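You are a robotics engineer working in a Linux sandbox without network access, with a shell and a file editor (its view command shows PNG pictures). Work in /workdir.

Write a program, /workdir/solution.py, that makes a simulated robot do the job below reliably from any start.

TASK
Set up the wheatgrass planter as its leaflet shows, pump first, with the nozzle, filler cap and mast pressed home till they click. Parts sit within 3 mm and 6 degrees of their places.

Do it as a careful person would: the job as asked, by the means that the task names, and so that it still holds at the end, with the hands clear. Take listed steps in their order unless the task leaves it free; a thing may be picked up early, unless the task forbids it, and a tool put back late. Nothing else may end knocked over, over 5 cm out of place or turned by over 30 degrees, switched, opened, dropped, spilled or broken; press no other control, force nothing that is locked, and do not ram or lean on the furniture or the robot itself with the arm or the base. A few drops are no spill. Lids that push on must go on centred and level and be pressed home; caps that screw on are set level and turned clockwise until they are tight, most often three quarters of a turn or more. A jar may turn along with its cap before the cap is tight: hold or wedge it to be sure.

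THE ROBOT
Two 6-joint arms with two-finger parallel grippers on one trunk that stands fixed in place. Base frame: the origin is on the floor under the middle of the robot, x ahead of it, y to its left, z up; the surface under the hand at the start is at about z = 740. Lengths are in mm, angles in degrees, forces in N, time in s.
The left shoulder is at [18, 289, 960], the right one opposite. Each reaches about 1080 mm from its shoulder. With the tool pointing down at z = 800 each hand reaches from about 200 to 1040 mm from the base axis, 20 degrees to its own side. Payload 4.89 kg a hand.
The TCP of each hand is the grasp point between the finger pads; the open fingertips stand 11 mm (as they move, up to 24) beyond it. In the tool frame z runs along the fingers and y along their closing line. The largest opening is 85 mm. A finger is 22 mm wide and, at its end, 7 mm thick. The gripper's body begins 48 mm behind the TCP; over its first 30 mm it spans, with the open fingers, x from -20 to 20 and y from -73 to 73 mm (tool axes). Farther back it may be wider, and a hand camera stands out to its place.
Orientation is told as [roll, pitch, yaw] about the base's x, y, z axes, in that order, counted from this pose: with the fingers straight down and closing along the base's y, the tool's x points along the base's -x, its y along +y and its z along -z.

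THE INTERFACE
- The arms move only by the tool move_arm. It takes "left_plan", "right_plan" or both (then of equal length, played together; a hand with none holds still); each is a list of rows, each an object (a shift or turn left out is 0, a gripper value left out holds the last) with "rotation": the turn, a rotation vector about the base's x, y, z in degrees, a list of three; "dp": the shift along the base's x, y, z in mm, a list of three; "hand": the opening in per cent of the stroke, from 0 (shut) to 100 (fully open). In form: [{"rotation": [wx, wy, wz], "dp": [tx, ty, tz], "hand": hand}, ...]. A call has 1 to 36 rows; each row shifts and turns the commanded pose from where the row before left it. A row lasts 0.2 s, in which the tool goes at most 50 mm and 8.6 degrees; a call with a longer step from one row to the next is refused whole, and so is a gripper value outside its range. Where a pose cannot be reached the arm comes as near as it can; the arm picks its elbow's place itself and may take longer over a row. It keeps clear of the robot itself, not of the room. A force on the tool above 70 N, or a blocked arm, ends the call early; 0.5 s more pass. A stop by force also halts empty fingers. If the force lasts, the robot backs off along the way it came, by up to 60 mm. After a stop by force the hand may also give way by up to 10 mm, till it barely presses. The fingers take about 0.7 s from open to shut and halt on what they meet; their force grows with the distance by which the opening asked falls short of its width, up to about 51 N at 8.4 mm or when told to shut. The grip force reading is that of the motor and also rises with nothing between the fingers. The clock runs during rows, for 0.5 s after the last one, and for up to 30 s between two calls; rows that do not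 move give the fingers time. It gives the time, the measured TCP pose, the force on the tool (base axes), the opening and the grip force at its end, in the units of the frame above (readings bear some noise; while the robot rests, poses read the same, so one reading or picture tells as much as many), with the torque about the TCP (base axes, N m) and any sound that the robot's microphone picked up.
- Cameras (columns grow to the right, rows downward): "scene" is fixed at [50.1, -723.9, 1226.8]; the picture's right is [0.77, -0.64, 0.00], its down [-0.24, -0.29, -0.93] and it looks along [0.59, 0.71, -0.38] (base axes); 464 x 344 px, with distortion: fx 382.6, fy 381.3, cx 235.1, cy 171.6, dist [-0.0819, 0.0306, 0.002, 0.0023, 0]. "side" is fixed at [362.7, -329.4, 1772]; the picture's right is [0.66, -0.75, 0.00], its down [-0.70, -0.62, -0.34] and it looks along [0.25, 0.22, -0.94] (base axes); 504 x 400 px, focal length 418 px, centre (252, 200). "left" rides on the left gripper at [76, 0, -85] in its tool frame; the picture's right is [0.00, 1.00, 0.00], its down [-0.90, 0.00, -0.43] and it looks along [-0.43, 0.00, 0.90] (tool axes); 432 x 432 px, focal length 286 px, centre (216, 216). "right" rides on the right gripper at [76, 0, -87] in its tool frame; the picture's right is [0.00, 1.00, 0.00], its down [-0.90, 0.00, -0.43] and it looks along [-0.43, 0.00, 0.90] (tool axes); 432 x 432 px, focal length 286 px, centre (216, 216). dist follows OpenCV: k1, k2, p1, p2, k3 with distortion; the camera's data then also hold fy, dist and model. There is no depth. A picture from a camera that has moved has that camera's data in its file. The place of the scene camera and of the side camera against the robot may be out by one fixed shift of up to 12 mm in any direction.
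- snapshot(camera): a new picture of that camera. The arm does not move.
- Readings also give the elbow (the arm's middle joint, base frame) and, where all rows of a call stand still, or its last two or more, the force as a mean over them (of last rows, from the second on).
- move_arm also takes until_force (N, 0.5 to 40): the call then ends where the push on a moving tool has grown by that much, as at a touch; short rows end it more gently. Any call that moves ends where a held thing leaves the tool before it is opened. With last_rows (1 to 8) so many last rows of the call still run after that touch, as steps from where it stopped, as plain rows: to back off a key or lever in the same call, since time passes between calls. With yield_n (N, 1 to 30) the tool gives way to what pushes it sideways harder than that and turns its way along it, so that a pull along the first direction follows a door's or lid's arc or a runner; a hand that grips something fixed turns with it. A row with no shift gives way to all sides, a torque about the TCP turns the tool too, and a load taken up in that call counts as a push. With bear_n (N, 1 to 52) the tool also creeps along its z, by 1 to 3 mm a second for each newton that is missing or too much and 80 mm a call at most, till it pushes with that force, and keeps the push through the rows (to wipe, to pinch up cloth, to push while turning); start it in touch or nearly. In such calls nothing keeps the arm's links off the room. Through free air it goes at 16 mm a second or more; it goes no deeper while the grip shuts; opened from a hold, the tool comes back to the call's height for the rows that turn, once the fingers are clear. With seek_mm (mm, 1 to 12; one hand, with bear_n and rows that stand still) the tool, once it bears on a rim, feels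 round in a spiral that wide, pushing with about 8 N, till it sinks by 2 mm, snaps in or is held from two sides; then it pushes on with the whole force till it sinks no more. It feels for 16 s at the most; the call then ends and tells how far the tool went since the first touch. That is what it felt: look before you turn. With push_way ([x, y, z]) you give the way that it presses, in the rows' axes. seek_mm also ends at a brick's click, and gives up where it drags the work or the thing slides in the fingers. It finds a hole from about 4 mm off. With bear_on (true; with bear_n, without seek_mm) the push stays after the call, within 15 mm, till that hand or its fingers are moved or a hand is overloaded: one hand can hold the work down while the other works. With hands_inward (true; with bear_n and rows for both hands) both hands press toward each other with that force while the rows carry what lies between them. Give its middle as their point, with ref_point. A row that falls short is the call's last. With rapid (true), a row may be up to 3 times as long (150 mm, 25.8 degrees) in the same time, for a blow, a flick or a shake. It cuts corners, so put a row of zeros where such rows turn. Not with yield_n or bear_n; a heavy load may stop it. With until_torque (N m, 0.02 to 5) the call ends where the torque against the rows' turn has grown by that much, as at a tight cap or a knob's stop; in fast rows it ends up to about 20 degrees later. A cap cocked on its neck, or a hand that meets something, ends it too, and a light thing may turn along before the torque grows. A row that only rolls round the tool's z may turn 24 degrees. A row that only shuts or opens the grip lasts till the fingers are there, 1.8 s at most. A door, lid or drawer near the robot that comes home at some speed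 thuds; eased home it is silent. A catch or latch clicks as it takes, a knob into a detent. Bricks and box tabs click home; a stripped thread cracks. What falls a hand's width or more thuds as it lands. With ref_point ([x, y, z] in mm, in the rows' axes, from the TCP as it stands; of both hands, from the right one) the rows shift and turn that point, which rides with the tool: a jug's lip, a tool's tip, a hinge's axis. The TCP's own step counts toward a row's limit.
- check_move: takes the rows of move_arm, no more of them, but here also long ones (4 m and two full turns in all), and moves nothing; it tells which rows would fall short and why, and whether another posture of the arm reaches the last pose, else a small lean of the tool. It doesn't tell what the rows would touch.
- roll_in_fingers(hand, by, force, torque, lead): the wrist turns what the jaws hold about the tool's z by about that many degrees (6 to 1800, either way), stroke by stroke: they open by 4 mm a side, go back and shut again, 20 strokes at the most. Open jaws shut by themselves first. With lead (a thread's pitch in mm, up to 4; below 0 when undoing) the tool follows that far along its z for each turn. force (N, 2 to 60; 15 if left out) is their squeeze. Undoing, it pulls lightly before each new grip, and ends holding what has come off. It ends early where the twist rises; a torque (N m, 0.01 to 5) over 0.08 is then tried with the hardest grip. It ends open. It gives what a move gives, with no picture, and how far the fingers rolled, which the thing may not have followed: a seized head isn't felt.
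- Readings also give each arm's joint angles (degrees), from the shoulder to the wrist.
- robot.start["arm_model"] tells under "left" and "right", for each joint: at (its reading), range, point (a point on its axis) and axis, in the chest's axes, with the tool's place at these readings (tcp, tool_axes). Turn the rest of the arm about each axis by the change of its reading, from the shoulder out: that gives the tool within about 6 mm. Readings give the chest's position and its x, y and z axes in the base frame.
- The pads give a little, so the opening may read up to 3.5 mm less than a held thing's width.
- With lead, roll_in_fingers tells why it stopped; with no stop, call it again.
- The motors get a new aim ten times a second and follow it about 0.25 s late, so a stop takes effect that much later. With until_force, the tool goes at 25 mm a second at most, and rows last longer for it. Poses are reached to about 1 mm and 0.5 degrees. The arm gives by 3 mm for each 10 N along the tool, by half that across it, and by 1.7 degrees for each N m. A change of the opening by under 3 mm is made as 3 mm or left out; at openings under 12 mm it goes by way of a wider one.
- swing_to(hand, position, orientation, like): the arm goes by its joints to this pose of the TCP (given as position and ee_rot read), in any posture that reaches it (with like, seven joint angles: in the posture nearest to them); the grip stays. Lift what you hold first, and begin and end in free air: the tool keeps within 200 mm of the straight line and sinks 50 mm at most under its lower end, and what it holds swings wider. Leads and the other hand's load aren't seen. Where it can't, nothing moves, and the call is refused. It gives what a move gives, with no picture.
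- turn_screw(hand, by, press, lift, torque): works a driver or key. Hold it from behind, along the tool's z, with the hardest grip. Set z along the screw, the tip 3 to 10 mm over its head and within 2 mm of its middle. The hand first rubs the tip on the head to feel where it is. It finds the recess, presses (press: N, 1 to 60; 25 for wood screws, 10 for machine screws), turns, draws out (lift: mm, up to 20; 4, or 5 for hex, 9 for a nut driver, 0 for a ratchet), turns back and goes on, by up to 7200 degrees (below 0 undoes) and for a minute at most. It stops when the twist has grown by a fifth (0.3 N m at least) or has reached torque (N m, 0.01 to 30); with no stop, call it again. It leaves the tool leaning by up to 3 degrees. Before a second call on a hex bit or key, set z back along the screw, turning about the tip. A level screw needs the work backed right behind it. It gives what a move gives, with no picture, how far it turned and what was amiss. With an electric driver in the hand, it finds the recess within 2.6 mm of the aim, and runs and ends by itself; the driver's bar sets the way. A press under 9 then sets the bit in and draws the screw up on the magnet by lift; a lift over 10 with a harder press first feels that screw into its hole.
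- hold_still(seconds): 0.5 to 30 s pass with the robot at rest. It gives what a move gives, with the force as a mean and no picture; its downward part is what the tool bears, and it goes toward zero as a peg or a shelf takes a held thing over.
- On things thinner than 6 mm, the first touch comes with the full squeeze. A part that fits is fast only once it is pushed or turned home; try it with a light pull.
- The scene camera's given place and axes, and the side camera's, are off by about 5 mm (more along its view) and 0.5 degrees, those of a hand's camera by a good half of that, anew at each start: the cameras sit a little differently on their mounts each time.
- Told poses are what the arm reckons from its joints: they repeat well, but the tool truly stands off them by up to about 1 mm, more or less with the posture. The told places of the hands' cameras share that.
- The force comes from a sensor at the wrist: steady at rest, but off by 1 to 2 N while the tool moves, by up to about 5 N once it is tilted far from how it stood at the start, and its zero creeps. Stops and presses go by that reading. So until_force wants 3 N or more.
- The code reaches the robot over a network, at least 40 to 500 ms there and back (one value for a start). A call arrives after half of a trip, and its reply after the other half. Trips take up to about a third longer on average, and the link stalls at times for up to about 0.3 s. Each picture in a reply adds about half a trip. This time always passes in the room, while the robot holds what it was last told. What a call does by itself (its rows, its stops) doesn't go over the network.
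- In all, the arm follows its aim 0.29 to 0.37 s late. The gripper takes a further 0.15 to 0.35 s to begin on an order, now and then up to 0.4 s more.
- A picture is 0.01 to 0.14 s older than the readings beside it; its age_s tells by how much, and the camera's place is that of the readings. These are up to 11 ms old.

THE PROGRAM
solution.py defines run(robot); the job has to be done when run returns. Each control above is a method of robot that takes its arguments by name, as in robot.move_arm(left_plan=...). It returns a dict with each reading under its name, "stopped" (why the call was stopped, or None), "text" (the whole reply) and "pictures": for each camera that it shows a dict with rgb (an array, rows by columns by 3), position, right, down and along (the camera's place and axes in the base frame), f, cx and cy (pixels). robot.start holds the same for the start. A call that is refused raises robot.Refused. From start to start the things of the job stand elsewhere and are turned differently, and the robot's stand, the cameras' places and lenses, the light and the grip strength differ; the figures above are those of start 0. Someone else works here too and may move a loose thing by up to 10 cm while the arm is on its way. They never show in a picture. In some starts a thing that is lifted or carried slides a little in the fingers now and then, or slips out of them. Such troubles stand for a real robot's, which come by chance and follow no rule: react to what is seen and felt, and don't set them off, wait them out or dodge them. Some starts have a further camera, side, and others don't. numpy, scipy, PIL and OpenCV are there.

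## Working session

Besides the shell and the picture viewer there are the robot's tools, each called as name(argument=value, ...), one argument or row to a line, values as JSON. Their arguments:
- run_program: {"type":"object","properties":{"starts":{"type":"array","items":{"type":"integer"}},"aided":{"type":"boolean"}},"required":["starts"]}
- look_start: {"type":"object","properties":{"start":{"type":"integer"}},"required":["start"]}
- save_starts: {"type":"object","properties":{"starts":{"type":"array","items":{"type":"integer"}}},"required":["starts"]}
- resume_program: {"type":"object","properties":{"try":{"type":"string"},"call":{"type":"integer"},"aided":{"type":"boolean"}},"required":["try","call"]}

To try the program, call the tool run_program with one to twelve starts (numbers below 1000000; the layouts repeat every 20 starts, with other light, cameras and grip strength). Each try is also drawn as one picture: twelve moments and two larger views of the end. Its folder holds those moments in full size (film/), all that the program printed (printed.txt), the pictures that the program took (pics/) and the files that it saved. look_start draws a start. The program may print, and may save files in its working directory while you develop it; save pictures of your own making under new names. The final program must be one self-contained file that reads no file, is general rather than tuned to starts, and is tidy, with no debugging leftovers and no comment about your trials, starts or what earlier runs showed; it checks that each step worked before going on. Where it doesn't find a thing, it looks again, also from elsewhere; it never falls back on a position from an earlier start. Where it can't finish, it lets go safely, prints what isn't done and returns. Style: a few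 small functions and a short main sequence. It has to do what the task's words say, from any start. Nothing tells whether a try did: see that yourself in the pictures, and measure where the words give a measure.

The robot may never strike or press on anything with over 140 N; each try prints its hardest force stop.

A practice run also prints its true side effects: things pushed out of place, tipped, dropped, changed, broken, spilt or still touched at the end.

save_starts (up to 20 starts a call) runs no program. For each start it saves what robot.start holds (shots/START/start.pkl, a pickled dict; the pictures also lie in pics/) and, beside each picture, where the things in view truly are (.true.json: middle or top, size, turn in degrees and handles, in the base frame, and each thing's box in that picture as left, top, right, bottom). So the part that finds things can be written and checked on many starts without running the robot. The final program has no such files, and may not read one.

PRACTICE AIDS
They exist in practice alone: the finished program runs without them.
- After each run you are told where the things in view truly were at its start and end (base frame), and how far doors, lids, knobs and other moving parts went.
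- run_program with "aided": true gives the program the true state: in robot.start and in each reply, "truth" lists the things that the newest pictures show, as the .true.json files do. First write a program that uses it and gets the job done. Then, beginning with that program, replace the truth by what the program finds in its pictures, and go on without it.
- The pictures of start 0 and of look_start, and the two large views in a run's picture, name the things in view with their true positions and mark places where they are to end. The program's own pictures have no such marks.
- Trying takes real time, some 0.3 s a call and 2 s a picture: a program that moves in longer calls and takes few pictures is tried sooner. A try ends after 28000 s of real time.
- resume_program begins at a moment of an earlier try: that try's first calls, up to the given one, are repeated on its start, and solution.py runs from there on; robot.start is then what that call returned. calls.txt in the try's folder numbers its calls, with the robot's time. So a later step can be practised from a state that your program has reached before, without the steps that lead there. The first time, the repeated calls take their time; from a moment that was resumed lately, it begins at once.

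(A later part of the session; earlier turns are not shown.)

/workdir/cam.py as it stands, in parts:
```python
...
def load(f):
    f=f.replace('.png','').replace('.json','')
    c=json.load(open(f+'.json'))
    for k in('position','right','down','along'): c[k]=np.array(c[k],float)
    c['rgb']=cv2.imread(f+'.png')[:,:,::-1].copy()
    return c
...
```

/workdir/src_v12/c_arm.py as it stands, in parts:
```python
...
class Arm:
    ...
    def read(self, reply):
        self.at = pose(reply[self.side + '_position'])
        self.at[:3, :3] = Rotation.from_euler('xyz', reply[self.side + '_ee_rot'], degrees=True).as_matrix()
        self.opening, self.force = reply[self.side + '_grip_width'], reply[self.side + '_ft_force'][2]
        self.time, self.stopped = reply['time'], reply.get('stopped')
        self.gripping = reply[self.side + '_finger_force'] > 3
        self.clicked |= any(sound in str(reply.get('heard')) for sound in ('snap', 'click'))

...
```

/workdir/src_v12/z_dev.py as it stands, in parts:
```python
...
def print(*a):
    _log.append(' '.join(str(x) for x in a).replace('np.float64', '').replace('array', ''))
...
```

View /workdir/v/a.png

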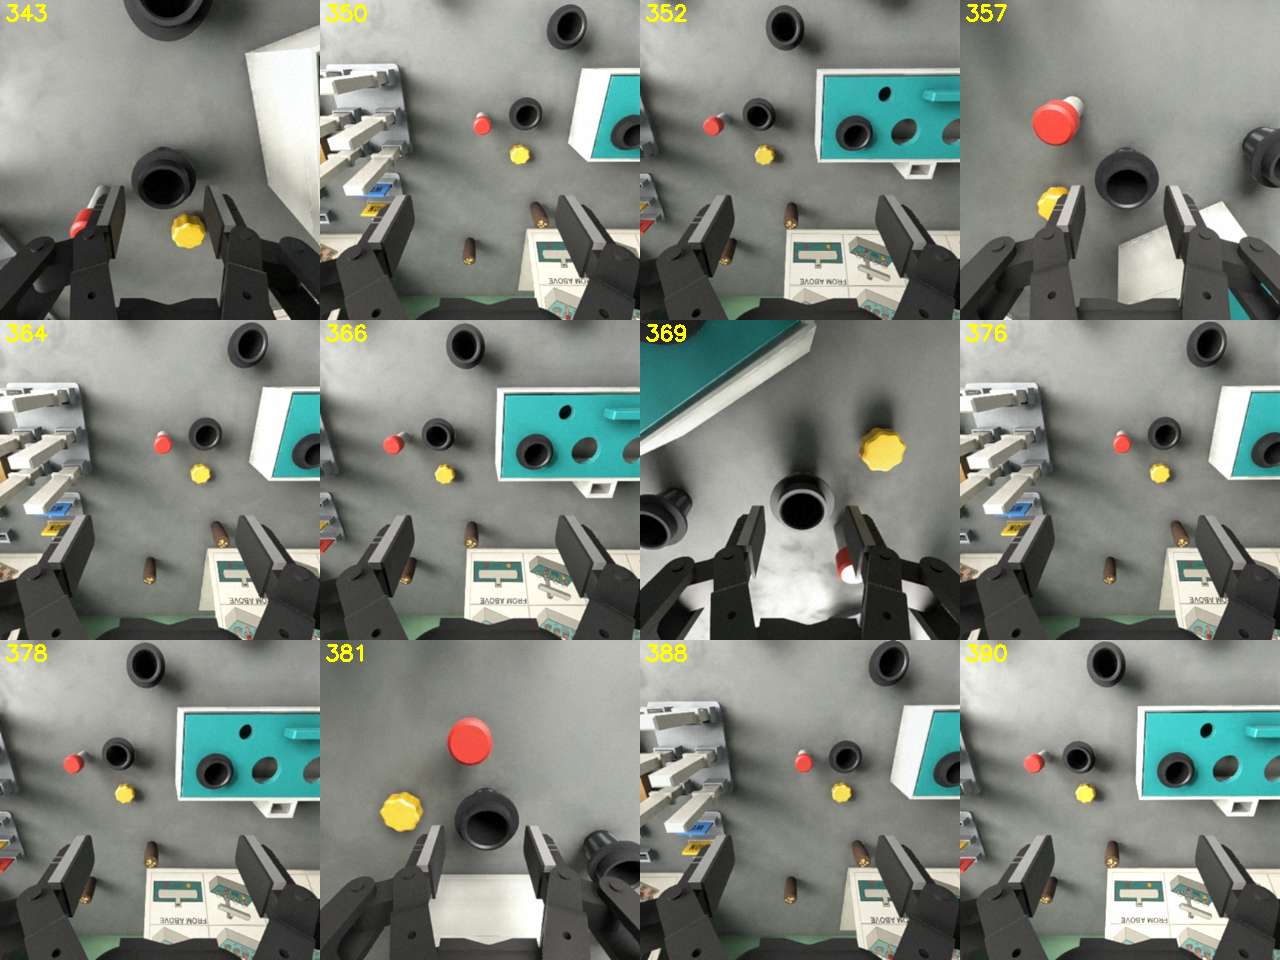

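```bash
cd /workdir && cut -c1-60 runs/037_start87/calls.txt | sed -n 200,342p | paste - - - -; cat src/a_shapes.py | sed -n 1,260p
```

```text
200 540.6 s move_arm	201 545.0 s move_arm	202 545.4 s snapshot	203 548.0 s move_arm
204 548.4 s snapshot	205 555.4 s move_arm	206 562.9 s move_arm	207 563.2 s snapshot
208 565.0 s move_arm	209 567.0 s move_arm	210 568.6 s move_arm	211 570.6 s move_arm
212 571.9 s move_arm	213 577.5 s move_arm	214 577.9 s snapshot	215 580.6 s move_arm
216 580.9 s snapshot	217 585.4 s move_arm	218 592.9 s move_arm	219 593.2 s snapshot
220 595.1 s move_arm	221 597.1 s move_arm	222 598.7 s move_arm	223 600.3 s move_arm
224 601.5 s move_arm	225 604.8 s move_arm	226 605.1 s snapshot	227 607.7 s move_arm
228 608.1 s snapshot	229 616.1 s move_arm	230 623.6 s move_arm	231 623.9 s snapshot
232 625.8 s move_arm	233 627.8 s move_arm	234 629.4 s move_arm	235 631.4 s move_arm
236 632.6 s move_arm	237 639.2 s move_arm	238 639.6 s snapshot	239 642.0 s move_arm
240 642.4 s snapshot	241 649.1 s move_arm	242 656.6 s move_arm	243 656.9 s snapshot
244 658.8 s move_arm	245 660.8 s move_arm	246 662.6 s move_arm	247 668.4 s move_arm
248 668.7 s snapshot	249 670.8 s move_arm	250 674.0 s move_arm	251 675.8 s move_arm
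252 677.0 s move_arm	253 678.5 s move_arm	254 680.1 s move_arm	255 680.5 s snapshot
256 685.8 s move_arm	257 691.2 s move_arm	258 691.6 s snapshot	259 693.2 s move_arm
260 695.2 s move_arm	261 696.8 s move_arm	262 698.8 s move_arm	263 700.0 s move_arm
264 704.8 s move_arm	265 705.2 s snapshot	266 707.8 s move_arm	267 708.2 s snapshot
268 716.8 s move_arm	269 724.3 s move_arm	270 724.6 s snapshot	271 726.6 s move_arm
272 728.6 s move_arm	273 730.2 s move_arm	274 731.8 s move_arm	275 733.0 s move_arm
276 740.1 s move_arm	277 740.4 s snapshot	278 743.1 s move_arm	279 743.4 s snapshot
280 750.8 s move_arm	281 758.3 s move_arm	282 758.6 s snapshot	283 760.5 s move_arm
284 762.5 s move_arm	285 764.1 s move_arm	286 765.7 s move_arm	287 766.9 s move_arm
288 772.8 s move_arm	289 773.1 s snapshot	290 775.7 s move_arm	291 776.1 s snapshot
292 781.7 s move_arm	293 789.2 s move_arm	294 789.5 s snapshot	295 791.5 s move_arm
296 793.5 s move_arm	297 795.1 s move_arm	298 796.7 s move_arm	299 797.9 s move_arm
300 802.4 s move_arm	301 802.7 s snapshot	302 805.4 s move_arm	303 805.7 s snapshot
304 814.7 s move_arm	305 822.2 s move_arm	306 822.5 s snapshot	307 824.5 s move_arm
308 826.5 s move_arm	309 828.0 s move_arm	310 829.9 s move_arm	311 831.0 s move_arm
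312 838.5 s move_arm	313 838.8 s snapshot	314 841.5 s move_arm	315 841.8 s snapshot
316 849.2 s move_arm	317 856.6 s move_arm	318 857.0 s snapshot	319 858.9 s move_arm
320 860.9 s move_arm	321 862.5 s move_arm	322 864.0 s move_arm	323 865.2 s move_arm
324 871.1 s move_arm	325 871.5 s snapshot	326 874.1 s move_arm	327 874.5 s snapshot
328 884.5 s move_arm	329 892.0 s move_arm	330 892.4 s snapshot	331 894.3 s move_arm
332 896.3 s move_arm	333 897.9 s move_arm	334 899.5 s move_arm	335 900.7 s move_arm
336 909.0 s move_arm	337 910.4 s move_arm	338 910.8 s snapshot	339 913.4 s move_arm
340 913.8 s snapshot	341 918.5 s move_arm	342 925.9 s move_arm	
"""Sets up the wheatgrass planter as its leaflet shows.

The hand cameras are calibrated on the deck. Every part is then found by its outline, taken,
checked in the fingers, set in its place by touch and checked once more. Lengths are in mm,
angles in degrees; poses are 4 x 4 matrices in the base frame.
"""
from collections import Counter
from contextlib import suppress
from copy import copy
from dataclasses import dataclass, field

import cv2
import numpy as np
from scipy.optimize import least_squares
from scipy.spatial import KDTree
from scipy.spatial.transform import Rotation

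UP = np.array([0., 0., 1.])


class Trouble(Exception):
    """A step did not work."""


# ---------------------------------------------------------------- poses

def pose(position=(0, 0, 0), yaw=0., turn=(0, 0, 0)):
    """The pose at a position, turned by yaw and then by a rotation vector."""
    matrix = np.eye(4)
    rotation = Rotation.from_rotvec(turn, degrees=True) * Rotation.from_euler('z', yaw, degrees=True)
    matrix[:3, :3], matrix[:3, 3] = rotation.as_matrix(), position
    return matrix


def moved(at, shift=(0, 0, 0), turn=(0, 0, 0)):
    """A pose shifted and turned about its own origin, along the base's axes."""
    matrix = pose(turn=turn) @ at
    matrix[:3, 3] = at[:3, 3] + shift
    return matrix


def apply(at, points):
    return np.asarray(points) @ at[:3, :3].T + at[:3, 3]


def yaw_of(at):
    return np.degrees(np.arctan2(at[1, 0] - at[0, 1], at[0, 0] + at[1, 1]))


def tilt_of(at):
    return np.degrees(np.arccos(np.clip(at[2, 2], -1, 1)))


def angle_between(a, b):
    return np.degrees(np.arccos(np.clip(((a[:3, :3] * b[:3, :3]).sum() - 1) / 2, -1, 1)))


def wrap(angle, period=360):
    return (angle + period / 2) % period - period / 2


def apart(a, b):
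    """The level distance between two poses."""
    return np.linalg.norm(a[:2, 3] - b[:2, 3])


def close_to(a, b, distance, angle):
    return np.linalg.norm(a[:3, 3] - b[:3, 3]) < distance and angle_between(a, b) < angle


def unit(vectors):
    return vectors / np.maximum(np.linalg.norm(vectors, axis=-1, keepdims=True), 1e-9)


def lattice(area, step):
    """Points on the plane z = 0 between the least and greatest x and y of an area."""
    return np.stack(np.meshgrid(np.arange(*area[:2], step), np.arange(*area[2:], step), [0.]), -1).reshape(-1, 3)


# ---------------------------------------------------------------- shapes
# A shape is a table of points on a thing's edges. Each row holds a point, the normals of the two
# faces that meet there and the thing's tone. A point lies on the outline seen by a camera if just
# one of its two faces looks at that camera.

# Colours are logarithms: brightness, red against green and yellow against blue. For each tone:
# the mix of these that falls at its outline, a clear fall, its usual hue, the spread of the hue,
# its range of brightness, and whether a gleam may turn the fall into a rise.
TONES = {
    'black': (-1, 0, 0, .25, 0, 0, .08, -9, -.1, 0),
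    'glossy': (-1, 0, 0, .25, 0, 0, .08, -9, .1, 1),
    'shiny': (-1, 0, 0, .25, 0, 0, .15, -9, 9, 1),
    'white': (1, 0, 0, .18, 0, 0, .18, -.25, 9, 0),
    'pale': (1, 0, 0, .18, 0, 0, .18, -1, 9, 0),
    'clear': (.12, -1, -1, .06, -.06, -.045, .05, -.7, 9, 0),
    'milky': (1, .67, .33, .22, -.15, -.09, .1, -.7, 9, 0),
    'brown': (-.2, 1, 1, .2, .17, .21, .06, -9, .3, 0),
    'red': (0, 1, .5, .4, .95, .58, .12, -9, 9, 0),
    'yellow': (.4, 0, 1, .25, .14, 1.05, .12, -9, 9, 0),
    'blue': (0, -.5, -1, .3, -.42, -.74, .1, -9, 9, 0),
    'teal': (0, -1, -.5, .3, -.77, -.4, .12, -9, 9, 0),
}
TONE_TABLE = np.array(list(TONES.values()), np.float32)


def edge_rows(points, first, second, tone):
    points, first, second = np.broadcast_arrays(points, first, second)
    index = np.full((len(points), 1), list(TONES).index(tone))
    return np.hstack([points, unit(first), unit(second), index])


def lathe(profile, tone, walls=(), at=(0, 0), hole=False, count=28):
    """A convex round body (or a round hole) from (radius, height) pairs listed from below.

    walls numbers the stretches of the profile that are true surfaces.
    """
    def ring(radius, height, shift=0.):
        angle = (np.arange(count) + shift) * 2 * np.pi / count
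        return np.stack([radius * np.cos(angle), radius * np.sin(angle), np.full(count, height)], 1)

    steps = np.diff(np.array(profile, float), axis=0)
    faces = [(0, -1)] + [(-dz if hole else dz, -dr) for dr, dz in steps] + [(0, 1)]
    rows = [edge_rows(ring(*corner), ring(*faces[i]), ring(*faces[i + 1]), tone)
            for i, corner in enumerate(profile)]
    for i in walls:
        count_along = max(1, int(steps[i, 1] / 6))
        for share in (np.arange(count_along) + .5) / count_along:
            rows.append(edge_rows(ring(*(profile[i] + share * steps[i])), ring(*faces[i + 1], -.5),
                                  ring(*faces[i + 1], .5), tone))
    rows = np.vstack(rows)
    rows[:, :2] += at
    return rows


def block(size, heights, tone, at=(0, 0), flat=False, corner=2.):
    """A box between two heights; a flat one is just its top face, seen against anything."""
    half = np.array([size[0], size[1], heights[1] - heights[0]]) / 2
    middle, axes, rows = np.array([*at, np.mean(heights)]), np.eye(3), []
    for along, a, b in ((0, 1, 2), (1, 0, 2), (2, 0, 1))[:2 if flat else 3]:
        reach = max(half[along] - corner, 0)
        offsets = np.linspace(-reach, reach, int(np.clip(reach / 2, 1, 20)) + 1)[:, None] * axes[along]
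        for first in (axes[a], -axes[a]):
            for second in (axes[b], -axes[b])[:1 if flat else 2]:
                normals = (UP + first / 5, first / 5 - UP) if flat else (first, second)
                rows.append(edge_rows(middle + (first + second) * half + offsets, *normals, tone))
    return np.vstack(rows)


def between_heights(shape, low, high):
    return shape[(shape[:, 2] >= low) & (shape[:, 2] <= high)]


def tube(radii, heights, tone):
    """The flanks of a round body, without its end faces."""
    return between_heights(lathe(list(zip(radii, heights)), tone, [0]), heights[0] + 1, heights[1] - 1)


def placed(shape, at):
    turn = at[:3, :3].T
    return np.hstack([apply(at, shape[:, :3]), shape[:, 3:6] @ turn, shape[:, 6:9] @ turn, shape[:, 9:]])


# ---------------------------------------------------------------- the kit
# The planter's frame: x to its back, y to its left, z up from the table under the tank's middle.
# A part's frame is parallel to that, with the origin under the part.

POT_HOLES = [(14, -96), (14, -32), (14, 32), (14, 96)]
CAP_HOLE, FLOAT_HOLE, CRADLE, SOCKET, HANDLE = (-32, 64), (-32, -64), (-24, 0), (69, 0), (-32, 0)

BOSS = block((26, 36), (0, 70), 'white', SOCKET, flat=True)
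BRIM = block((112, 280), (0, 70), 'white', flat=True, corner=4)
RIM = np.vstack([BRIM, BOSS[BOSS[:, 0] > 60], block((15, 25.4), (0, 67.7), 'black', SOCKET, flat=True)])
HOLES = {at: lathe([(radius, 0), (radius, 8)], 'teal', at=at, hole=True)
         for at, radius in {CAP_HOLE: 10.5, FLOAT_HOLE: 8.6, **dict.fromkeys(POT_HOLES, 17.5)}.items()}
DECK, DECK_TOP = (np.vstack([block((102, 270), (0, 8), 'teal', flat=flat, corner=4), *HOLES.values()])
                  for flat in (False, True))
LEAFLET = placed(block((297, 421), (-1, 0), 'white', (148.5, 0), flat=True), pose(turn=(0, -60, 0)))
LEAFLET_FACE = np.array([(x, y, x * 3 ** .5) for x in range(10, 148, 10) for y in range(-200, 201, 20)])
SLEEVE, SLEEVE_TOP = (block((20.5, 28.7), (0, 21.5), 'pale', flat=flat) for flat in (False, True))
HOOD_HOLE = block((10.3, 18.4), (0, 21.4), 'black', flat=True)
HOOD = np.vstack([block((43.6, 219.2), (1, 16), 'pale', (-55.2, 0), corner=9), SLEEVE[SLEEVE[:, 0] > -8], HOOD_HOLE])
PUMP = block((25.1, 35.7), (0, 25.8), 'glossy')
GRILL = np.array([(12.6, y, z) for y in range(-10, 11) for z in (12, 15, 18)])
BORE_RIM = np.array([apply(pose(turn=(turn, 0, 0)), UP * 6.7) for turn in range(0, 360, 45)])
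NOZZLE = lathe([(9, 0), (10.75, 13), (10.75, 18.5), (8.6, 21.5)], 'blue', walls=[1])
POT = lathe([(13.1, 0), (22.8, 30), (22.8, 33.3), (17, 43.2)], 'shiny')
MOUTH = lathe([(14, 43.1), (14, 43.2)], 'black')
POD = lathe([(9.4, 0), (12.6, 47.8)], 'brown', walls=[0])
DOME, MILKY_DOME = (lathe([(20.4, 0), (21, 24.2), (15.2, 31), (8, 34)], tone, [0, 1]) for tone in ('clear', 'milky'))
FLOAT_HEAD = lathe([(11.15, 38.7), (11.15, 52.6)], 'red', walls=[0])
STEM = between_heights(lathe([(8, 0), (8, 38)], 'white', walls=[0]), 0, 37)
CAP_HEAD = lathe([(13.8, 7.9), (13.8, 21.3)], 'yellow', walls=[0])
PLUG = between_heights(lathe([(10, 0), (10, 8)], 'yellow', walls=[0]), 0, 7)
SHAFT = block((14, 24), (0, 133.9), 'shiny')
TENON = block((10, 18), (133.9, 153.7), 'black')
FOOT = block((48, 48), (0, 6), 'black', corner=6)
IN_FOOT = pose(UP * 8.5)    # how the mast stands in the foot that it comes in


@dataclass
class Kind:
    """How a part looks and how it is handled."""
    shape: np.ndarray
    spots: list             # points in it, each with the tone there
    height: float
    width: float = 0        # between the fingers
    grip: tuple = (0, 0, 0)  # where the fingertips go
    squeeze: float = 3      # by how much the opening asked falls short of the width
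    entry: float = 0        # how far over its seat it first can touch
    nudge: float = 9        # the push that it gets if it catches on its way in
    clicks: bool = False
    period: int = 0         # it looks the same after this turn; 0 if it is round
    step: float = 4         # the grid on which it is searched for
    sway: int = 180         # how far it may stand turned


KINDS = {
    'deck': Kind(DECK, [((*HANDLE, 30), 'teal'), ((0, 125, 8), 'teal'), ((0, -125, 8), 'teal')],
                 30, 44, (*HANDLE, 12), 10, 8, period=360, step=8),
    'tank': Kind(RIM, [((*SOCKET, 68), 'black')], 70, period=360, step=7, sway=25),
    'leaflet': Kind(LEAFLET, [((2, -200, 3), 'white'), ((2, 200, 3), 'white')], 0, period=360, step=8, sway=15),
    'mast in foot': Kind(np.vstack([placed(TENON, IN_FOOT), FOOT]), [((0, 0, 157), 'black')], 162, period=180),
    'foot': Kind(FOOT, [((0, 0, 6), 'black')], 37, period=90),
    'mast': Kind(np.vstack([TENON, between_heights(SHAFT, 32, 134)]), [((0, 0, 148.5), 'black')],
                 153.5, 24, (0, 0, 96.5), 9, 44, 14, clicks=True, period=180),
    'hood': Kind(HOOD, [((0, 0, 19), 'black'), ((-55, 60, 16), 'pale'), ((-55, -60, 16), 'pale')],
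                 21, 29, (0, 0, 3), 9, 20, 18, period=360, step=6),
    'pot': Kind(np.vstack([POT, MOUTH]), [((0, 0, 30), 'black')], 43, 34.6, (0, 0, 35), 3, 30),
    'pod': Kind(POD, [((0, 0, 24), 'brown')], 49, 25, (0, 0, 39), 2.5, 40),
    'dome': Kind(DOME, [((0, 0, 18), 'clear')], 34, 41.4, (0, 0, 10), 3, 10),
    'milky dome': Kind(MILKY_DOME, [((0, 0, 18), 'milky')], 34),
    'float': Kind(FLOAT_HEAD, [((0, 0, 46), 'red')], 54, 22.4, (0, 0, 41), 8, 38),
    'cap': Kind(CAP_HEAD, [((0, 0, 15), 'yellow')], 23, 28.5, (0, 0, 11), 9, 8, clicks=True),
    'nozzle': Kind(NOZZLE, [((0, 0, 14), 'blue')], 22, 21.4, (0, 0, 7), 9, 10, clicks=True),
    'pump': Kind(PUMP, [((0, 0, 13), 'black')], 38, 36, (0, 0, 12), 6, 6, period=180),
}

# What a part looks like against the deck, where that is not as on the table.
ON_DECK = {'dome': 'milky dome'}

# These look much the same when they lie over their seats as when they stand in them.
STUBBY = ('pump', 'nozzle', 'cap')

# Holds across a part, with their widths, by which it can be brought to a handier place.
CROSSWISE = {'pump': [((0, 0, 12), 26)], 'hood': [((-55, -40, 3), 44), ((-55, 40, 3), 44)]}

# What shows of a part in its seat, where that is not its whole shape.
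SEATED = {
    'pump': block((25.1, 35.7), (0, 25.8), 'glossy', flat=True),
    'deck': DECK_TOP,
    'pot': lathe([(22.8, 30), (22.8, 33.3), (17, 43.2)], 'black'),
    'dome': MILKY_DOME,
    'mast': TENON,
    'hood': np.vstack([SLEEVE_TOP[SLEEVE_TOP[:, 0] > -8], HOOD_HOLE]),
}
SEEDS = np.array([(x, y, 48) for x in range(-9, 10) for y in range(-9, 10)])

# The upper edges of the narrow holes, in the planter's frame.
NARROW = {name: placed(between_heights(HOLES[hole], 7, 9), pose(UP * 62))
          for name, hole in (('float', FLOAT_HOLE), ('cap', CAP_HOLE))}
```

```bash
cd /workdir && cp solution.py final_v12.py && cat > solution.py <<'EOF'
def run(robot):
    def show(tag, r):
        print(tag, {k: r[k] for k in r if k in ('time', 'right_position', 'right_ee_rot', 'right_grip_width', 'right_finger_force', 'right_ft_force', 'stopped')})
    show('start', robot.start)
    show('still', robot.hold_still(seconds=1))
    robot.snapshot(camera='right')
    for w in (28, 25, 20):
        show(w, robot.move_arm(right_plan=[{'hand': w / .85}]))
EOF
```

```text
(no output)
```

resume_program(
  try="037_start87",
  call=100,
)

```text
start 87: the program ran to its end; ended at 275 s after 5 calls; force stops 0; side effects: wg pot1 is still touched; picture: runs/038_start87/film.png
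truly, at the start (base frame, mm): black water pump middle [507.0, -164.0, 759.0], turned -11.0 degrees; teal planter deck middle [735.0, 97.0, 755.0], turned -88.0 degrees; black net pot middle [474.0, -81.0, 761.0], turned -105.0 degrees; brown seed pod middle [351.0, -96.0, 764.0], turned -37.0 degrees; clear dome middle [431.0, 161.0, 757.0], turned 136.0 degrees; black net pot middle [730.0, -194.0, 761.0], turned -54.0 degrees; brown seed pod middle [756.0, -81.0, 764.0], turned 124.0 degrees; clear dome middle [759.0, 311.0, 757.0], turned 179.0 degrees; black net pot middle [423.0, 21.0, 761.0], turned -85.0 degrees; brown seed pod middle [428.0, -243.0, 764.0], turned 114.0 degrees; clear dome middle [454.0, 361.0, 757.0], turned -21.0 degrees; black net pot middle [571.0, -120.0, 761.0], turned 76.0 degrees; brown seed pod middle [845.0, -205.0, 764.0], turned 45.0 degrees; clear dome middle [410.0, 275.0, 757.0], turned 76.0 degrees; red level float middle [588.0, -181.0, 767.0], turned -98.0 degrees; white lamp hood middle [755.0, 396.0, 750.0], turned 180.0 degrees
truly, at the end (base frame, mm): black water pump middle [551.0, 100.0, 764.0], turned -90.0 degrees; teal planter deck middle [575.0, 100.0, 817.0], turned -90.0 degrees; black net pot middle [474.0, -81.0, 761.0], turned -105.0 degrees; brown seed pod middle [351.0, -96.0, 764.0], turned -37.0 degrees; clear dome middle [431.0, 161.0, 757.0], turned 136.0 degrees; black net pot middle [732.0, -196.0, 762.0], turned -54.0 degrees; brown seed pod middle [756.0, -81.0, 764.0], turned 124.0 degrees; clear dome middle [759.0, 311.0, 757.0], turned 179.0 degrees; black net pot middle [423.0, 21.0, 761.0], turned -85.0 degrees; brown seed pod middle [428.0, -243.0, 764.0], turned 114.0 degrees; clear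 dome middle [454.0, 361.0, 757.0], turned -21.0 degrees; black net pot middle [571.0, -120.0, 761.0], turned 76.0 degrees; brown seed pod middle [845.0, -205.0, 764.0], turned 45.0 degrees; clear dome middle [410.0, 275.0, 757.0], turned 76.0 degrees; red level float middle [588.0, -181.0, 767.0], turned -98.0 degrees; white lamp hood middle [755.0, 396.0, 750.0], turned 180.0 degrees
start {'stopped': None, 'time': 269.3, 'right_position': [730.9, -195.2, 792.2], 'right_ee_rot': [-0.4, 0.0, 50.1], 'right_ft_force': [0.5, 0.0, 0.9], 'right_grip_width': 44.4, 'right_finger_force': 39.0}
still {'stopped': None, 'time': 271.1, 'right_position': [730.9, -195.2, 792.2], 'right_ee_rot': [-0.4, 0.0, 50.1], 'right_ft_force': [0.6, 0.2, 1.1], 'right_grip_width': 44.4, 'right_finger_force': 38.7}
28 {'stopped': None, 'time': 272.9, 'right_position': [730.8, -195.2, 792.2], 'right_ee_rot': [-0.4, 0.0, 50.1], 'right_ft_force': [0.6, 0.1, 1.1], 'right_grip_width': 44.4, 'right_finger_force': 38.6}
25 {'stopped': None, 'time': 274.1, 'right_position': [730.8, -195.2, 792.2], 'right_ee_rot': [-0.4, 0.0, 50.1], 'right_ft_force': [0.6, 0.1, 1.2], 'right_grip_width': 44.4, 'right_finger_force': 38.5}
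20 {'stopped': None, 'time': 275.3, 'right_position': [730.8, -195.2, 792.2], 'right_ee_rot': [-0.4, 0.0, 50.1], 'right_ft_force': [0.8, 0.1, 1.0], 'right_grip_width': 44.4, 'right_finger_force': 38.6}
```

```bash
cd /workdir && cp final_v12.py solution.py && grep -n "def fingertip" -A22 src/*.py && python - <<'EOF'
import json,glob,numpy as np
for d in sorted(glob.glob('runs/03[2-6]_start*')):
    try: C=json.load(open(d+'/calls.json')); L=open(d+'/log.txt').read().split('\n')
    except Exception as e: continue
    t=[l for l in L if l.startswith('table')]
    step=None; out=[]
    for i,c in enumerate(C):
        heads=[l.split()[0] for l in L[:c['log']] if l[:1].isalpha() and '(' in l]
        step=heads[-1] if heads else None
        if step=='pot' and c['name']=='move_arm' and list(c['kw'].values())==[1]:
            s='right' if 'right_plan' in c['kw'] else 'left'
            if c[s+'_finger_force']>3: out.append('%s z%.1f w%.1f f%.0f'%(s[0],c[s+'_position'][2],c[s+'_grip_width'],c[s+'_finger_force']))
    print(d[5:],t[0][:12] if t else '',out[:5])
EOF
```

```text
src/a_shapes.py:318:def fingertip(opening):
src/a_shapes.py-319-    """How far the fingertips stand beyond the TCP."""
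src/a_shapes.py-320-    return np.sqrt(57 ** 2 - (opening / 2 - 6) ** 2) - 32.8
src/a_shapes.py-321-
src/a_shapes.py-322-
src/a_shapes.py-323-def hand_boxes(opening):
src/a_shapes.py-324-    """The hand as boxes (least and greatest x, y, z) in the frame of its pose, z pointing up."""
src/a_shapes.py-325-    gap, tip = opening / 2, -fingertip(opening)
src/a_shapes.py-326-    sides = [(-11, 11, gap, gap + 14, tip, tip + 50), (-19, 19, gap + 2, gap + 24, tip + 40, 50),
src/a_shapes.py-327-             (-19, 19, gap + 2, min(gap + 44, 75), tip + 48, 60)]
src/a_shapes.py-328-    mirrored = [(x0, x1, -y1, -y0, z0, z1) for x0, x1, y0, y1, z0, z1 in sides]
src/a_shapes.py-329-    return np.array(sides + mirrored + [(-20, 20, -73, 73, 48, 80), (-100, 0, -25, 25, 68, 120),
src/a_shapes.py-330-                                        (-45, 45, -45, 45, 78, 250)])
src/a_shapes.py-331-
src/a_shapes.py-332-
src/a_shapes.py-333-def corners(box):
src/a_shapes.py-334-    return np.array([(x, y, z) for x in box[:2] for y in box[2:4] for z in box[4:]])
033_start37  []
034_start50 table 740.2  ['r z798.4 w34.0 f19', 'r z798.4 w33.7 f19', 'r z798.2 w34.0 f19', 'l z799.2 w34.0 f20']
034_start52 table 739.2  ['r z797.0 w33.9 f20', 'r z797.6 w33.9 f20', 'r z798.2 w34.3 f20', 'l z795.8 w33.9 f20']
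034_start53 table 739.9  ['r z797.3 w34.4 f18', 'r z798.5 w34.0 f18', 'r z798.7 w34.4 f18', 'l z798.3 w34.0 f18']
034_start54 table 740.2  ['r z797.6 w34.3 f21', 'r z799.1 w34.1 f17', 'r z798.6 w34.3 f17', 'l z798.0 w34.1 f17']
034_start60 table 740.1  ['r z798.1 w33.9 f18', 'r z798.1 w33.9 f18', 'r z799.2 w33.9 f18', 'r z798.8 w33.9 f18']
034_start61 table 739.8  ['r z798.3 w34.4 f17', 'r z798.3 w33.9 f17', 'r z798.1 w33.9 f17', 'r z798.5 w34.4 f17']
034_start62 table 740.1  ['r z798.4 w34.4 f16', 'r z798.6 w33.9 f16', 'r z798.6 w33.6 f18', 'l z799.5 w33.9 f17']
034_start63 table 740.3  ['r z798.3 w33.7 f18', 'r z798.2 w34.3 f17', 'r z798.9 w33.7 f18', 'r z798.8 w34.0 f17']
034_start64 table 740.1  ['r z798.2 w33.9 f18', 'r z798.1 w33.9 f19', 'r z798.5 w33.9 f18', 'r z798.5 w34.3 f19']
034_start65 table 740.5  ['r z798.5 w34.5 f16', 'r z798.8 w33.9 f16', 'r z798.9 w34.5 f16', 'r z798.6 w34.5 f17']
034_start66 table 740.3  ['r z799.2 w34.0 f17', 'r z799.5 w34.0 f16', 'r z798.9 w34.3 f17', 'l z798.8 w34.3 f16', 'r z774.2 w45.9 f17']
035_start1 table 740.0  ['r z798.8 w34.4 f18', 'r z799.4 w34.4 f18', 'r z874.1 w34.4 f18', 'r z877.4 w34.4 f18', 'r z873.9 w34.4 f18']
035_start14 table 740.0  ['r z797.9 w34.4 f17', 'r z798.1 w34.0 f17', 'r z798.2 w34.4 f17', 'l z796.5 w34.0 f17']
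035_start2 table 740.2  ['r z798.9 w34.4 f18', 'r z798.5 w34.0 f19', 'r z799.1 w34.4 f19', 'r z873.8 w34.4 f18', 'r z877.5 w34.4 f18']
035_start3 table 740.0  ['r z798.0 w33.6 f17', 'r z798.3 w34.5 f17', 'r z798.6 w33.6 f17', 'r z798.1 w33.9 f16']
035_start5 table 740.0  ['r z798.3 w34.4 f16', 'r z798.3 w34.0 f16', 'r z798.8 w34.4 f15', 'r z798.2 w34.4 f16']
035_start7 table 739.7  []
035_start8 table 740.0  ['r z796.7 w33.6 f17', 'r z799.0 w34.4 f16', 'r z798.9 w33.6 f17', 'r z798.3 w33.6 f17', 'r z772.4 w31.6 f20']
035_start9 table 739.7  ['r z798.2 w33.9 f20', 'r z841.1 w33.9 f19', 'r z796.9 w33.9 f20', 'r z798.7 w33.9 f20', 'r z799.0 w33.9 f20']
036_start7  []
```

```bash
cd /workdir && cut -c1-60 runs/037_start87/calls.txt | sed -n 1,96p | paste - - - -; grep -n "def calibrate" -A40 src/b_vision.py
```

```text
1 1.7 s move_arm	2 3.9 s move_arm	3 6.1 s move_arm	4 6.5 s snapshot
5 9.1 s move_arm	6 9.4 s snapshot	7 12.0 s move_arm	8 12.3 s snapshot
9 14.9 s move_arm	10 15.3 s snapshot	11 18.5 s move_arm	12 18.8 s snapshot
13 24.3 s move_arm	14 24.6 s snapshot	15 30.6 s move_arm	16 31.0 s snapshot
17 38.6 s move_arm	18 39.0 s snapshot	19 43.8 s move_arm	20 44.1 s snapshot
21 47.0 s move_arm	22 49.4 s move_arm	23 51.9 s move_arm	24 53.7 s move_arm
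25 57.7 s move_arm	26 61.7 s move_arm	27 62.0 s snapshot	28 64.6 s move_arm
29 65.0 s snapshot	30 67.6 s move_arm	31 68.0 s snapshot	32 70.5 s move_arm
33 70.9 s snapshot	34 74.1 s move_arm	35 74.4 s snapshot	36 78.1 s move_arm
37 78.4 s snapshot	38 84.4 s move_arm	39 84.8 s snapshot	40 92.6 s move_arm
41 93.0 s snapshot	42 97.8 s move_arm	43 98.2 s snapshot	44 134.1 s move_arm
45 134.5 s snapshot	46 136.0 s move_arm	47 139.0 s move_arm	48 141.4 s move_arm
49 147.7 s move_arm	50 148.1 s snapshot	51 150.9 s move_arm	52 153.1 s move_arm
53 154.7 s move_arm	54 156.6 s move_arm	55 157.0 s snapshot	56 163.7 s move_arm
57 169.9 s move_arm	58 170.2 s snapshot	59 171.8 s move_arm	60 174.2 s move_arm
61 176.0 s move_arm	62 183.6 s move_arm	63 183.9 s snapshot	64 186.6 s move_arm
65 188.5 s move_arm	66 190.2 s move_arm	67 192.1 s move_arm	68 193.3 s move_arm
69 195.3 s move_arm	70 197.3 s move_arm	71 198.5 s move_arm	72 198.9 s snapshot
73 200.6 s move_arm	74 205.4 s move_arm	75 211.9 s move_arm	76 212.3 s snapshot
77 215.7 s move_arm	78 216.0 s snapshot	79 218.6 s move_arm	80 219.0 s snapshot
81 223.6 s move_arm	82 223.9 s snapshot	83 225.7 s move_arm	84 228.3 s move_arm
85 230.1 s move_arm	86 234.7 s move_arm	87 235.0 s snapshot	88 237.2 s move_arm
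89 239.7 s move_arm	90 241.3 s move_arm	91 243.1 s move_arm	92 243.4 s snapshot
93 245.9 s move_arm	94 249.3 s move_arm	95 253.6 s move_arm	96 263.5 s move_arm
301:def calibrate(views, deck, rise):
302-    """The error of a camera's mount and the deck's pose that make all views of the deck agree.
303-
304-    rise is how far the deck's height may be out.
305-    """
306-    def deck_at(values):
307-        return moved(deck, values[6:9] * (1, 1, rise / 10), (0, 0, values[9]))
308-
309-    values = np.zeros(10)
310-    for reach in (14, 10, 7, 4, 2.5, 1.5, 1.5):
311-        now = deck_at(values)
312-        found = [(view, *edges(placed(KINDS['deck'].shape, now), view, reach)) for view in views]
313-
314-        def misses(guess):
315-            change = deck_at(guess) @ np.linalg.inv(now)
316-            return np.concatenate(
317-                [((view.project(apply(change, points), view.mounted(guess[:6])) - pixels) * normals).sum(1) / reach
318-                 for view, points, pixels, normals in found] + [guess[:3] / 20, guess[3:6] / 2, guess[8:9] / 10])
319-        values = robust(misses, values)
320-        for view in views:
321-            view.remount(values[:6])
322-    return values[:6], deck_at(values)
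```

```bash
cd /workdir && cat > solution.py <<'EOF'
def run(robot):
    r = robot.start
    print({k: r[k] for k in r if k in ('time', 'left_position', 'left_ee_rot', 'left_grip_width', 'left_finger_force', 'left_ft_force', 'stopped', 'heard')})
    print(r.get('text'))
    robot.snapshot(camera='left')
EOF
python - <<'EOF'
import json
for d in ('034_start50','034_start52','035_start7'):
    C=json.load(open('/workdir/runs/'+d+'/calls.json'))
    for c in C[19:26]: print(d,c['n'],c['name'],c['kw'],c['dp'],c['time'],c['left_position'],c['left_ft_force'],c['left_grip_width'],c.get('stopped'))
EOF
```

```text
034_start50 20 move_arm {'left_plan': 8} [[-11.8, 2.17, -130.25]] 41.6 [758.5, 149.8, 806.1] [-0.1, -0.3, 0.1] 0.0 None
034_start50 21 move_arm {'left_plan': 7, 'until_force': 4} [[0.0, 0.0, -24.0]] 43.4 [758.5, 149.9, 794.1] [0.5, 0.0, 1.4] 0.0 stopped in row 6 (left hand): the force on the tool changed by as much as was asked; the commanded pose now lies on the row's line, as far along as the tool got
034_start50 22 move_arm {'left_plan': 7} [[0.01, -0.5, 200.07]] 45.5 [758.3, 148.8, 994.0] [0.1, -0.6, -0.3] 85.3 None
034_start50 23 move_arm {'left_plan': 2} [[0.0, 0.0, 36.47]] 47.2 [758.2, 148.9, 1030.7] [0.0, -0.2, -0.1] 85.3 None
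034_start50 24 move_arm {'left_plan': 15} [[-328.51, 280.6, 10.0]] 51.0 [429.8, 429.5, 1040.9] [0.2, -0.2, 0.0] 85.3 None
034_start50 25 move_arm {'right_plan': 15} [[-30.0, 440.0, -9.78]] 54.8 [429.9, 429.2, 1040.8] [0.0, -0.1, 0.3] 85.3 NoneTraceback (most recent call last):
  File "<stdin>", line 4, in <module>
KeyError: 'time'
```

resume_program(
  try="037_start87",
  call=22,
)

```text
start 87: the program ran to its end; ended at 50 s after 1 calls; force stops 0; side effects: none; picture: runs/039_start87/film.png
truly, at the start (base frame, mm): black water pump middle [507.0, -164.0, 759.0], turned -11.0 degrees; teal planter deck middle [735.0, 97.0, 755.0], turned -88.0 degrees; black net pot middle [474.0, -81.0, 761.0], turned -105.0 degrees; brown seed pod middle [351.0, -96.0, 764.0], turned -37.0 degrees; clear dome middle [431.0, 161.0, 757.0], turned 136.0 degrees; black net pot middle [730.0, -194.0, 761.0], turned -54.0 degrees; brown seed pod middle [756.0, -81.0, 764.0], turned 124.0 degrees; clear dome middle [759.0, 311.0, 757.0], turned 179.0 degrees; black net pot middle [423.0, 21.0, 761.0], turned -85.0 degrees; brown seed pod middle [428.0, -243.0, 764.0], turned 114.0 degrees; clear dome middle [454.0, 361.0, 757.0], turned -21.0 degrees; black net pot middle [571.0, -120.0, 761.0], turned 76.0 degrees; brown seed pod middle [845.0, -205.0, 764.0], turned 45.0 degrees; clear dome middle [410.0, 275.0, 757.0], turned 76.0 degrees; red level float middle [588.0, -181.0, 767.0], turned -98.0 degrees; white lamp hood middle [755.0, 396.0, 750.0], turned 180.0 degrees
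truly, at the end (base frame, mm): black water pump middle [507.0, -164.0, 759.0], turned -11.0 degrees; teal planter deck middle [727.0, 126.0, 755.0], turned -88.0 degrees; black net pot middle [474.0, -81.0, 761.0], turned -105.0 degrees; brown seed pod middle [351.0, -96.0, 764.0], turned -37.0 degrees; clear dome middle [431.0, 161.0, 757.0], turned 136.0 degrees; black net pot middle [730.0, -194.0, 761.0], turned -54.0 degrees; brown seed pod middle [756.0, -81.0, 764.0], turned 124.0 degrees; clear dome middle [759.0, 311.0, 757.0], turned 179.0 degrees; black net pot middle [423.0, 21.0, 761.0], turned -85.0 degrees; brown seed pod middle [428.0, -243.0, 764.0], turned 114.0 degrees; clear dome middle [454.0, 361.0, 757.0], turned -21.0 degrees; black net pot middle [571.0, -120.0, 761.0], turned 76.0 degrees; brown seed pod middle [845.0, -205.0, 764.0], turned 45.0 degrees; clear dome middle [410.0, 275.0, 757.0], turned 76.0 degrees; red level float middle [588.0, -181.0, 767.0], turned -98.0 degrees; white lamp hood middle [755.0, 396.0, 750.0], turned 180.0 degrees
{'stopped': "stopped in row 7 (left hand): the force on the tool changed by as much as was asked; the commanded pose now lies on the row's line, as far along as the tool got", 'time': 49.4, 'left_position': [705.1, 96.5, 787.8], 'left_ee_rot': [0.1, 0.2, 1.8], 'left_ft_force': [-0.2, -0.5, 1.0], 'left_grip_width': 0.0, 'left_finger_force': 28.5}
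time: 49.4
left_position: [705.1, 96.5, 787.8]
left_ee_rot: [0.1, 0.2, 1.8]
left_ft_force: [-0.2, -0.5, 1.0]
left_ft_torque: [0.06, 0.05, 0.02]
left_grip_width: 0.0
left_finger_force: 28.5
left_joint angles: [15.9, 44.1, 0.0, 82.6, 126.5, 90.0, 17.7]
left_elbow: [343.1, 332.1, 1265.1]
right_position: [430.1, -429.1, 1040.3]
right_ee_rot: [0.0, 0.0, 0.1]
right_ft_force: [0.0, 0.0, -0.6]
right_ft_torque: [0.0, 0.0, 0.01]
right_grip_width: 85.2
right_finger_force: 0.1
right_joint angles: [-22.6, -19.0, 0.0, 120.7, 101.7, 90.0, -22.7]
right_elbow: [-65.2, -360.1, 1361.9]
left joints allow a turn about the tool's z of: [190.0, -150.0]
chest position: [0.0, -0.1, 959.8]
chest axes: [[1.0, 0.0, 0.0], [0.0, 1.0, 0.0], [0.0, 0.0, 1.0]]
stopped in row 7 (left hand): the force on the tool changed by as much as was asked; the commanded pose now lies on the row's line, as far along as the tool got
```

resume_program(
  try="037_start87",
  call=21,
)

```text
start 87: the program ran to its end; ended at 48 s after 1 calls; force stops 0; side effects: none; picture: runs/040_start87/film.png
truly, at the start (base frame, mm): black water pump middle [507.0, -164.0, 759.0], turned -11.0 degrees; teal planter deck middle [735.0, 97.0, 755.0], turned -88.0 degrees; black net pot middle [474.0, -81.0, 761.0], turned -105.0 degrees; brown seed pod middle [351.0, -96.0, 764.0], turned -37.0 degrees; clear dome middle [431.0, 161.0, 757.0], turned 136.0 degrees; black net pot middle [730.0, -194.0, 761.0], turned -54.0 degrees; brown seed pod middle [756.0, -81.0, 764.0], turned 124.0 degrees; clear dome middle [759.0, 311.0, 757.0], turned 179.0 degrees; black net pot middle [423.0, 21.0, 761.0], turned -85.0 degrees; brown seed pod middle [428.0, -243.0, 764.0], turned 114.0 degrees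; clear dome middle [454.0, 361.0, 757.0], turned -21.0 degrees; black net pot middle [571.0, -120.0, 761.0], turned 76.0 degrees; brown seed pod middle [845.0, -205.0, 764.0], turned 45.0 degrees; clear dome middle [410.0, 275.0, 757.0], turned 76.0 degrees; red level float middle [588.0, -181.0, 767.0], turned -98.0 degrees; white lamp hood middle [755.0, 396.0, 750.0], turned 180.0 degrees
truly, at the end (base frame, mm): black water pump middle [507.0, -164.0, 759.0], turned -11.0 degrees; teal planter deck middle [727.0, 126.0, 755.0], turned -88.0 degrees; black net pot middle [474.0, -81.0, 761.0], turned -105.0 degrees; brown seed pod middle [351.0, -96.0, 764.0], turned -37.0 degrees; clear dome middle [431.0, 161.0, 757.0], turned 136.0 degrees; black net pot middle [730.0, -194.0, 761.0], turned -54.0 degrees; brown seed pod middle [756.0, -81.0, 764.0], turned 124.0 degrees; clear dome middle [759.0, 311.0, 757.0], turned 179.0 degrees; black net pot middle [423.0, 21.0, 761.0], turned -85.0 degrees; brown seed pod middle [428.0, -243.0, 764.0], turned 114.0 degrees; clear dome middle [454.0, 361.0, 757.0], turned -21.0 degrees; black net pot middle [571.0, -120.0, 761.0], turned 76.0 degrees; brown seed pod middle [845.0, -205.0, 764.0], turned 45.0 degrees; clear dome middle [410.0, 275.0, 757.0], turned 76.0 degrees; red level float middle [588.0, -181.0, 767.0], turned -98.0 degrees; white lamp hood middle [755.0, 396.0, 750.0], turned 180.0 degrees
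{'stopped': None, 'time': 47.0, 'left_position': [704.4, 97.1, 804.9], 'left_ee_rot': [0.1, 0.2, 1.8], 'left_ft_force': [0.3, -0.1, -0.2], 'left_grip_width': 0.0, 'left_finger_force': 28.5}
time: 47.0
left_position: [704.4, 97.1, 804.9]
left_ee_rot: [0.1, 0.2, 1.8]
left_ft_force: [0.3, -0.1, -0.2]
left_ft_torque: [0.01, 0.04, 0.01]
left_grip_width: 0.0
left_finger_force: 28.5
left_joint angles: [15.9, 42.7, 0.0, 82.4, 124.8, 90.0, 17.7]
left_elbow: [335.1, 334.1, 1272.1]
right_position: [430.1, -429.2, 1040.3]
right_ee_rot: [0.0, 0.0, 0.0]
right_ft_force: [0.1, -0.1, -0.4]
right_ft_torque: [0.01, 0.02, 0.0]
right_grip_width: 85.2
right_finger_force: 0.1
right_joint angles: [-22.6, -19.0, 0.0, 120.7, 101.7, 90.0, -22.7]
right_elbow: [-65.2, -360.1, 1361.9]
left joints allow a turn about the tool's z of: [190.0, -150.0]
chest position: [0.0, -0.1, 959.8]
chest axes: [[1.0, 0.0, 0.0], [0.0, 1.0, 0.0], [0.0, 0.0, 1.0]]
```

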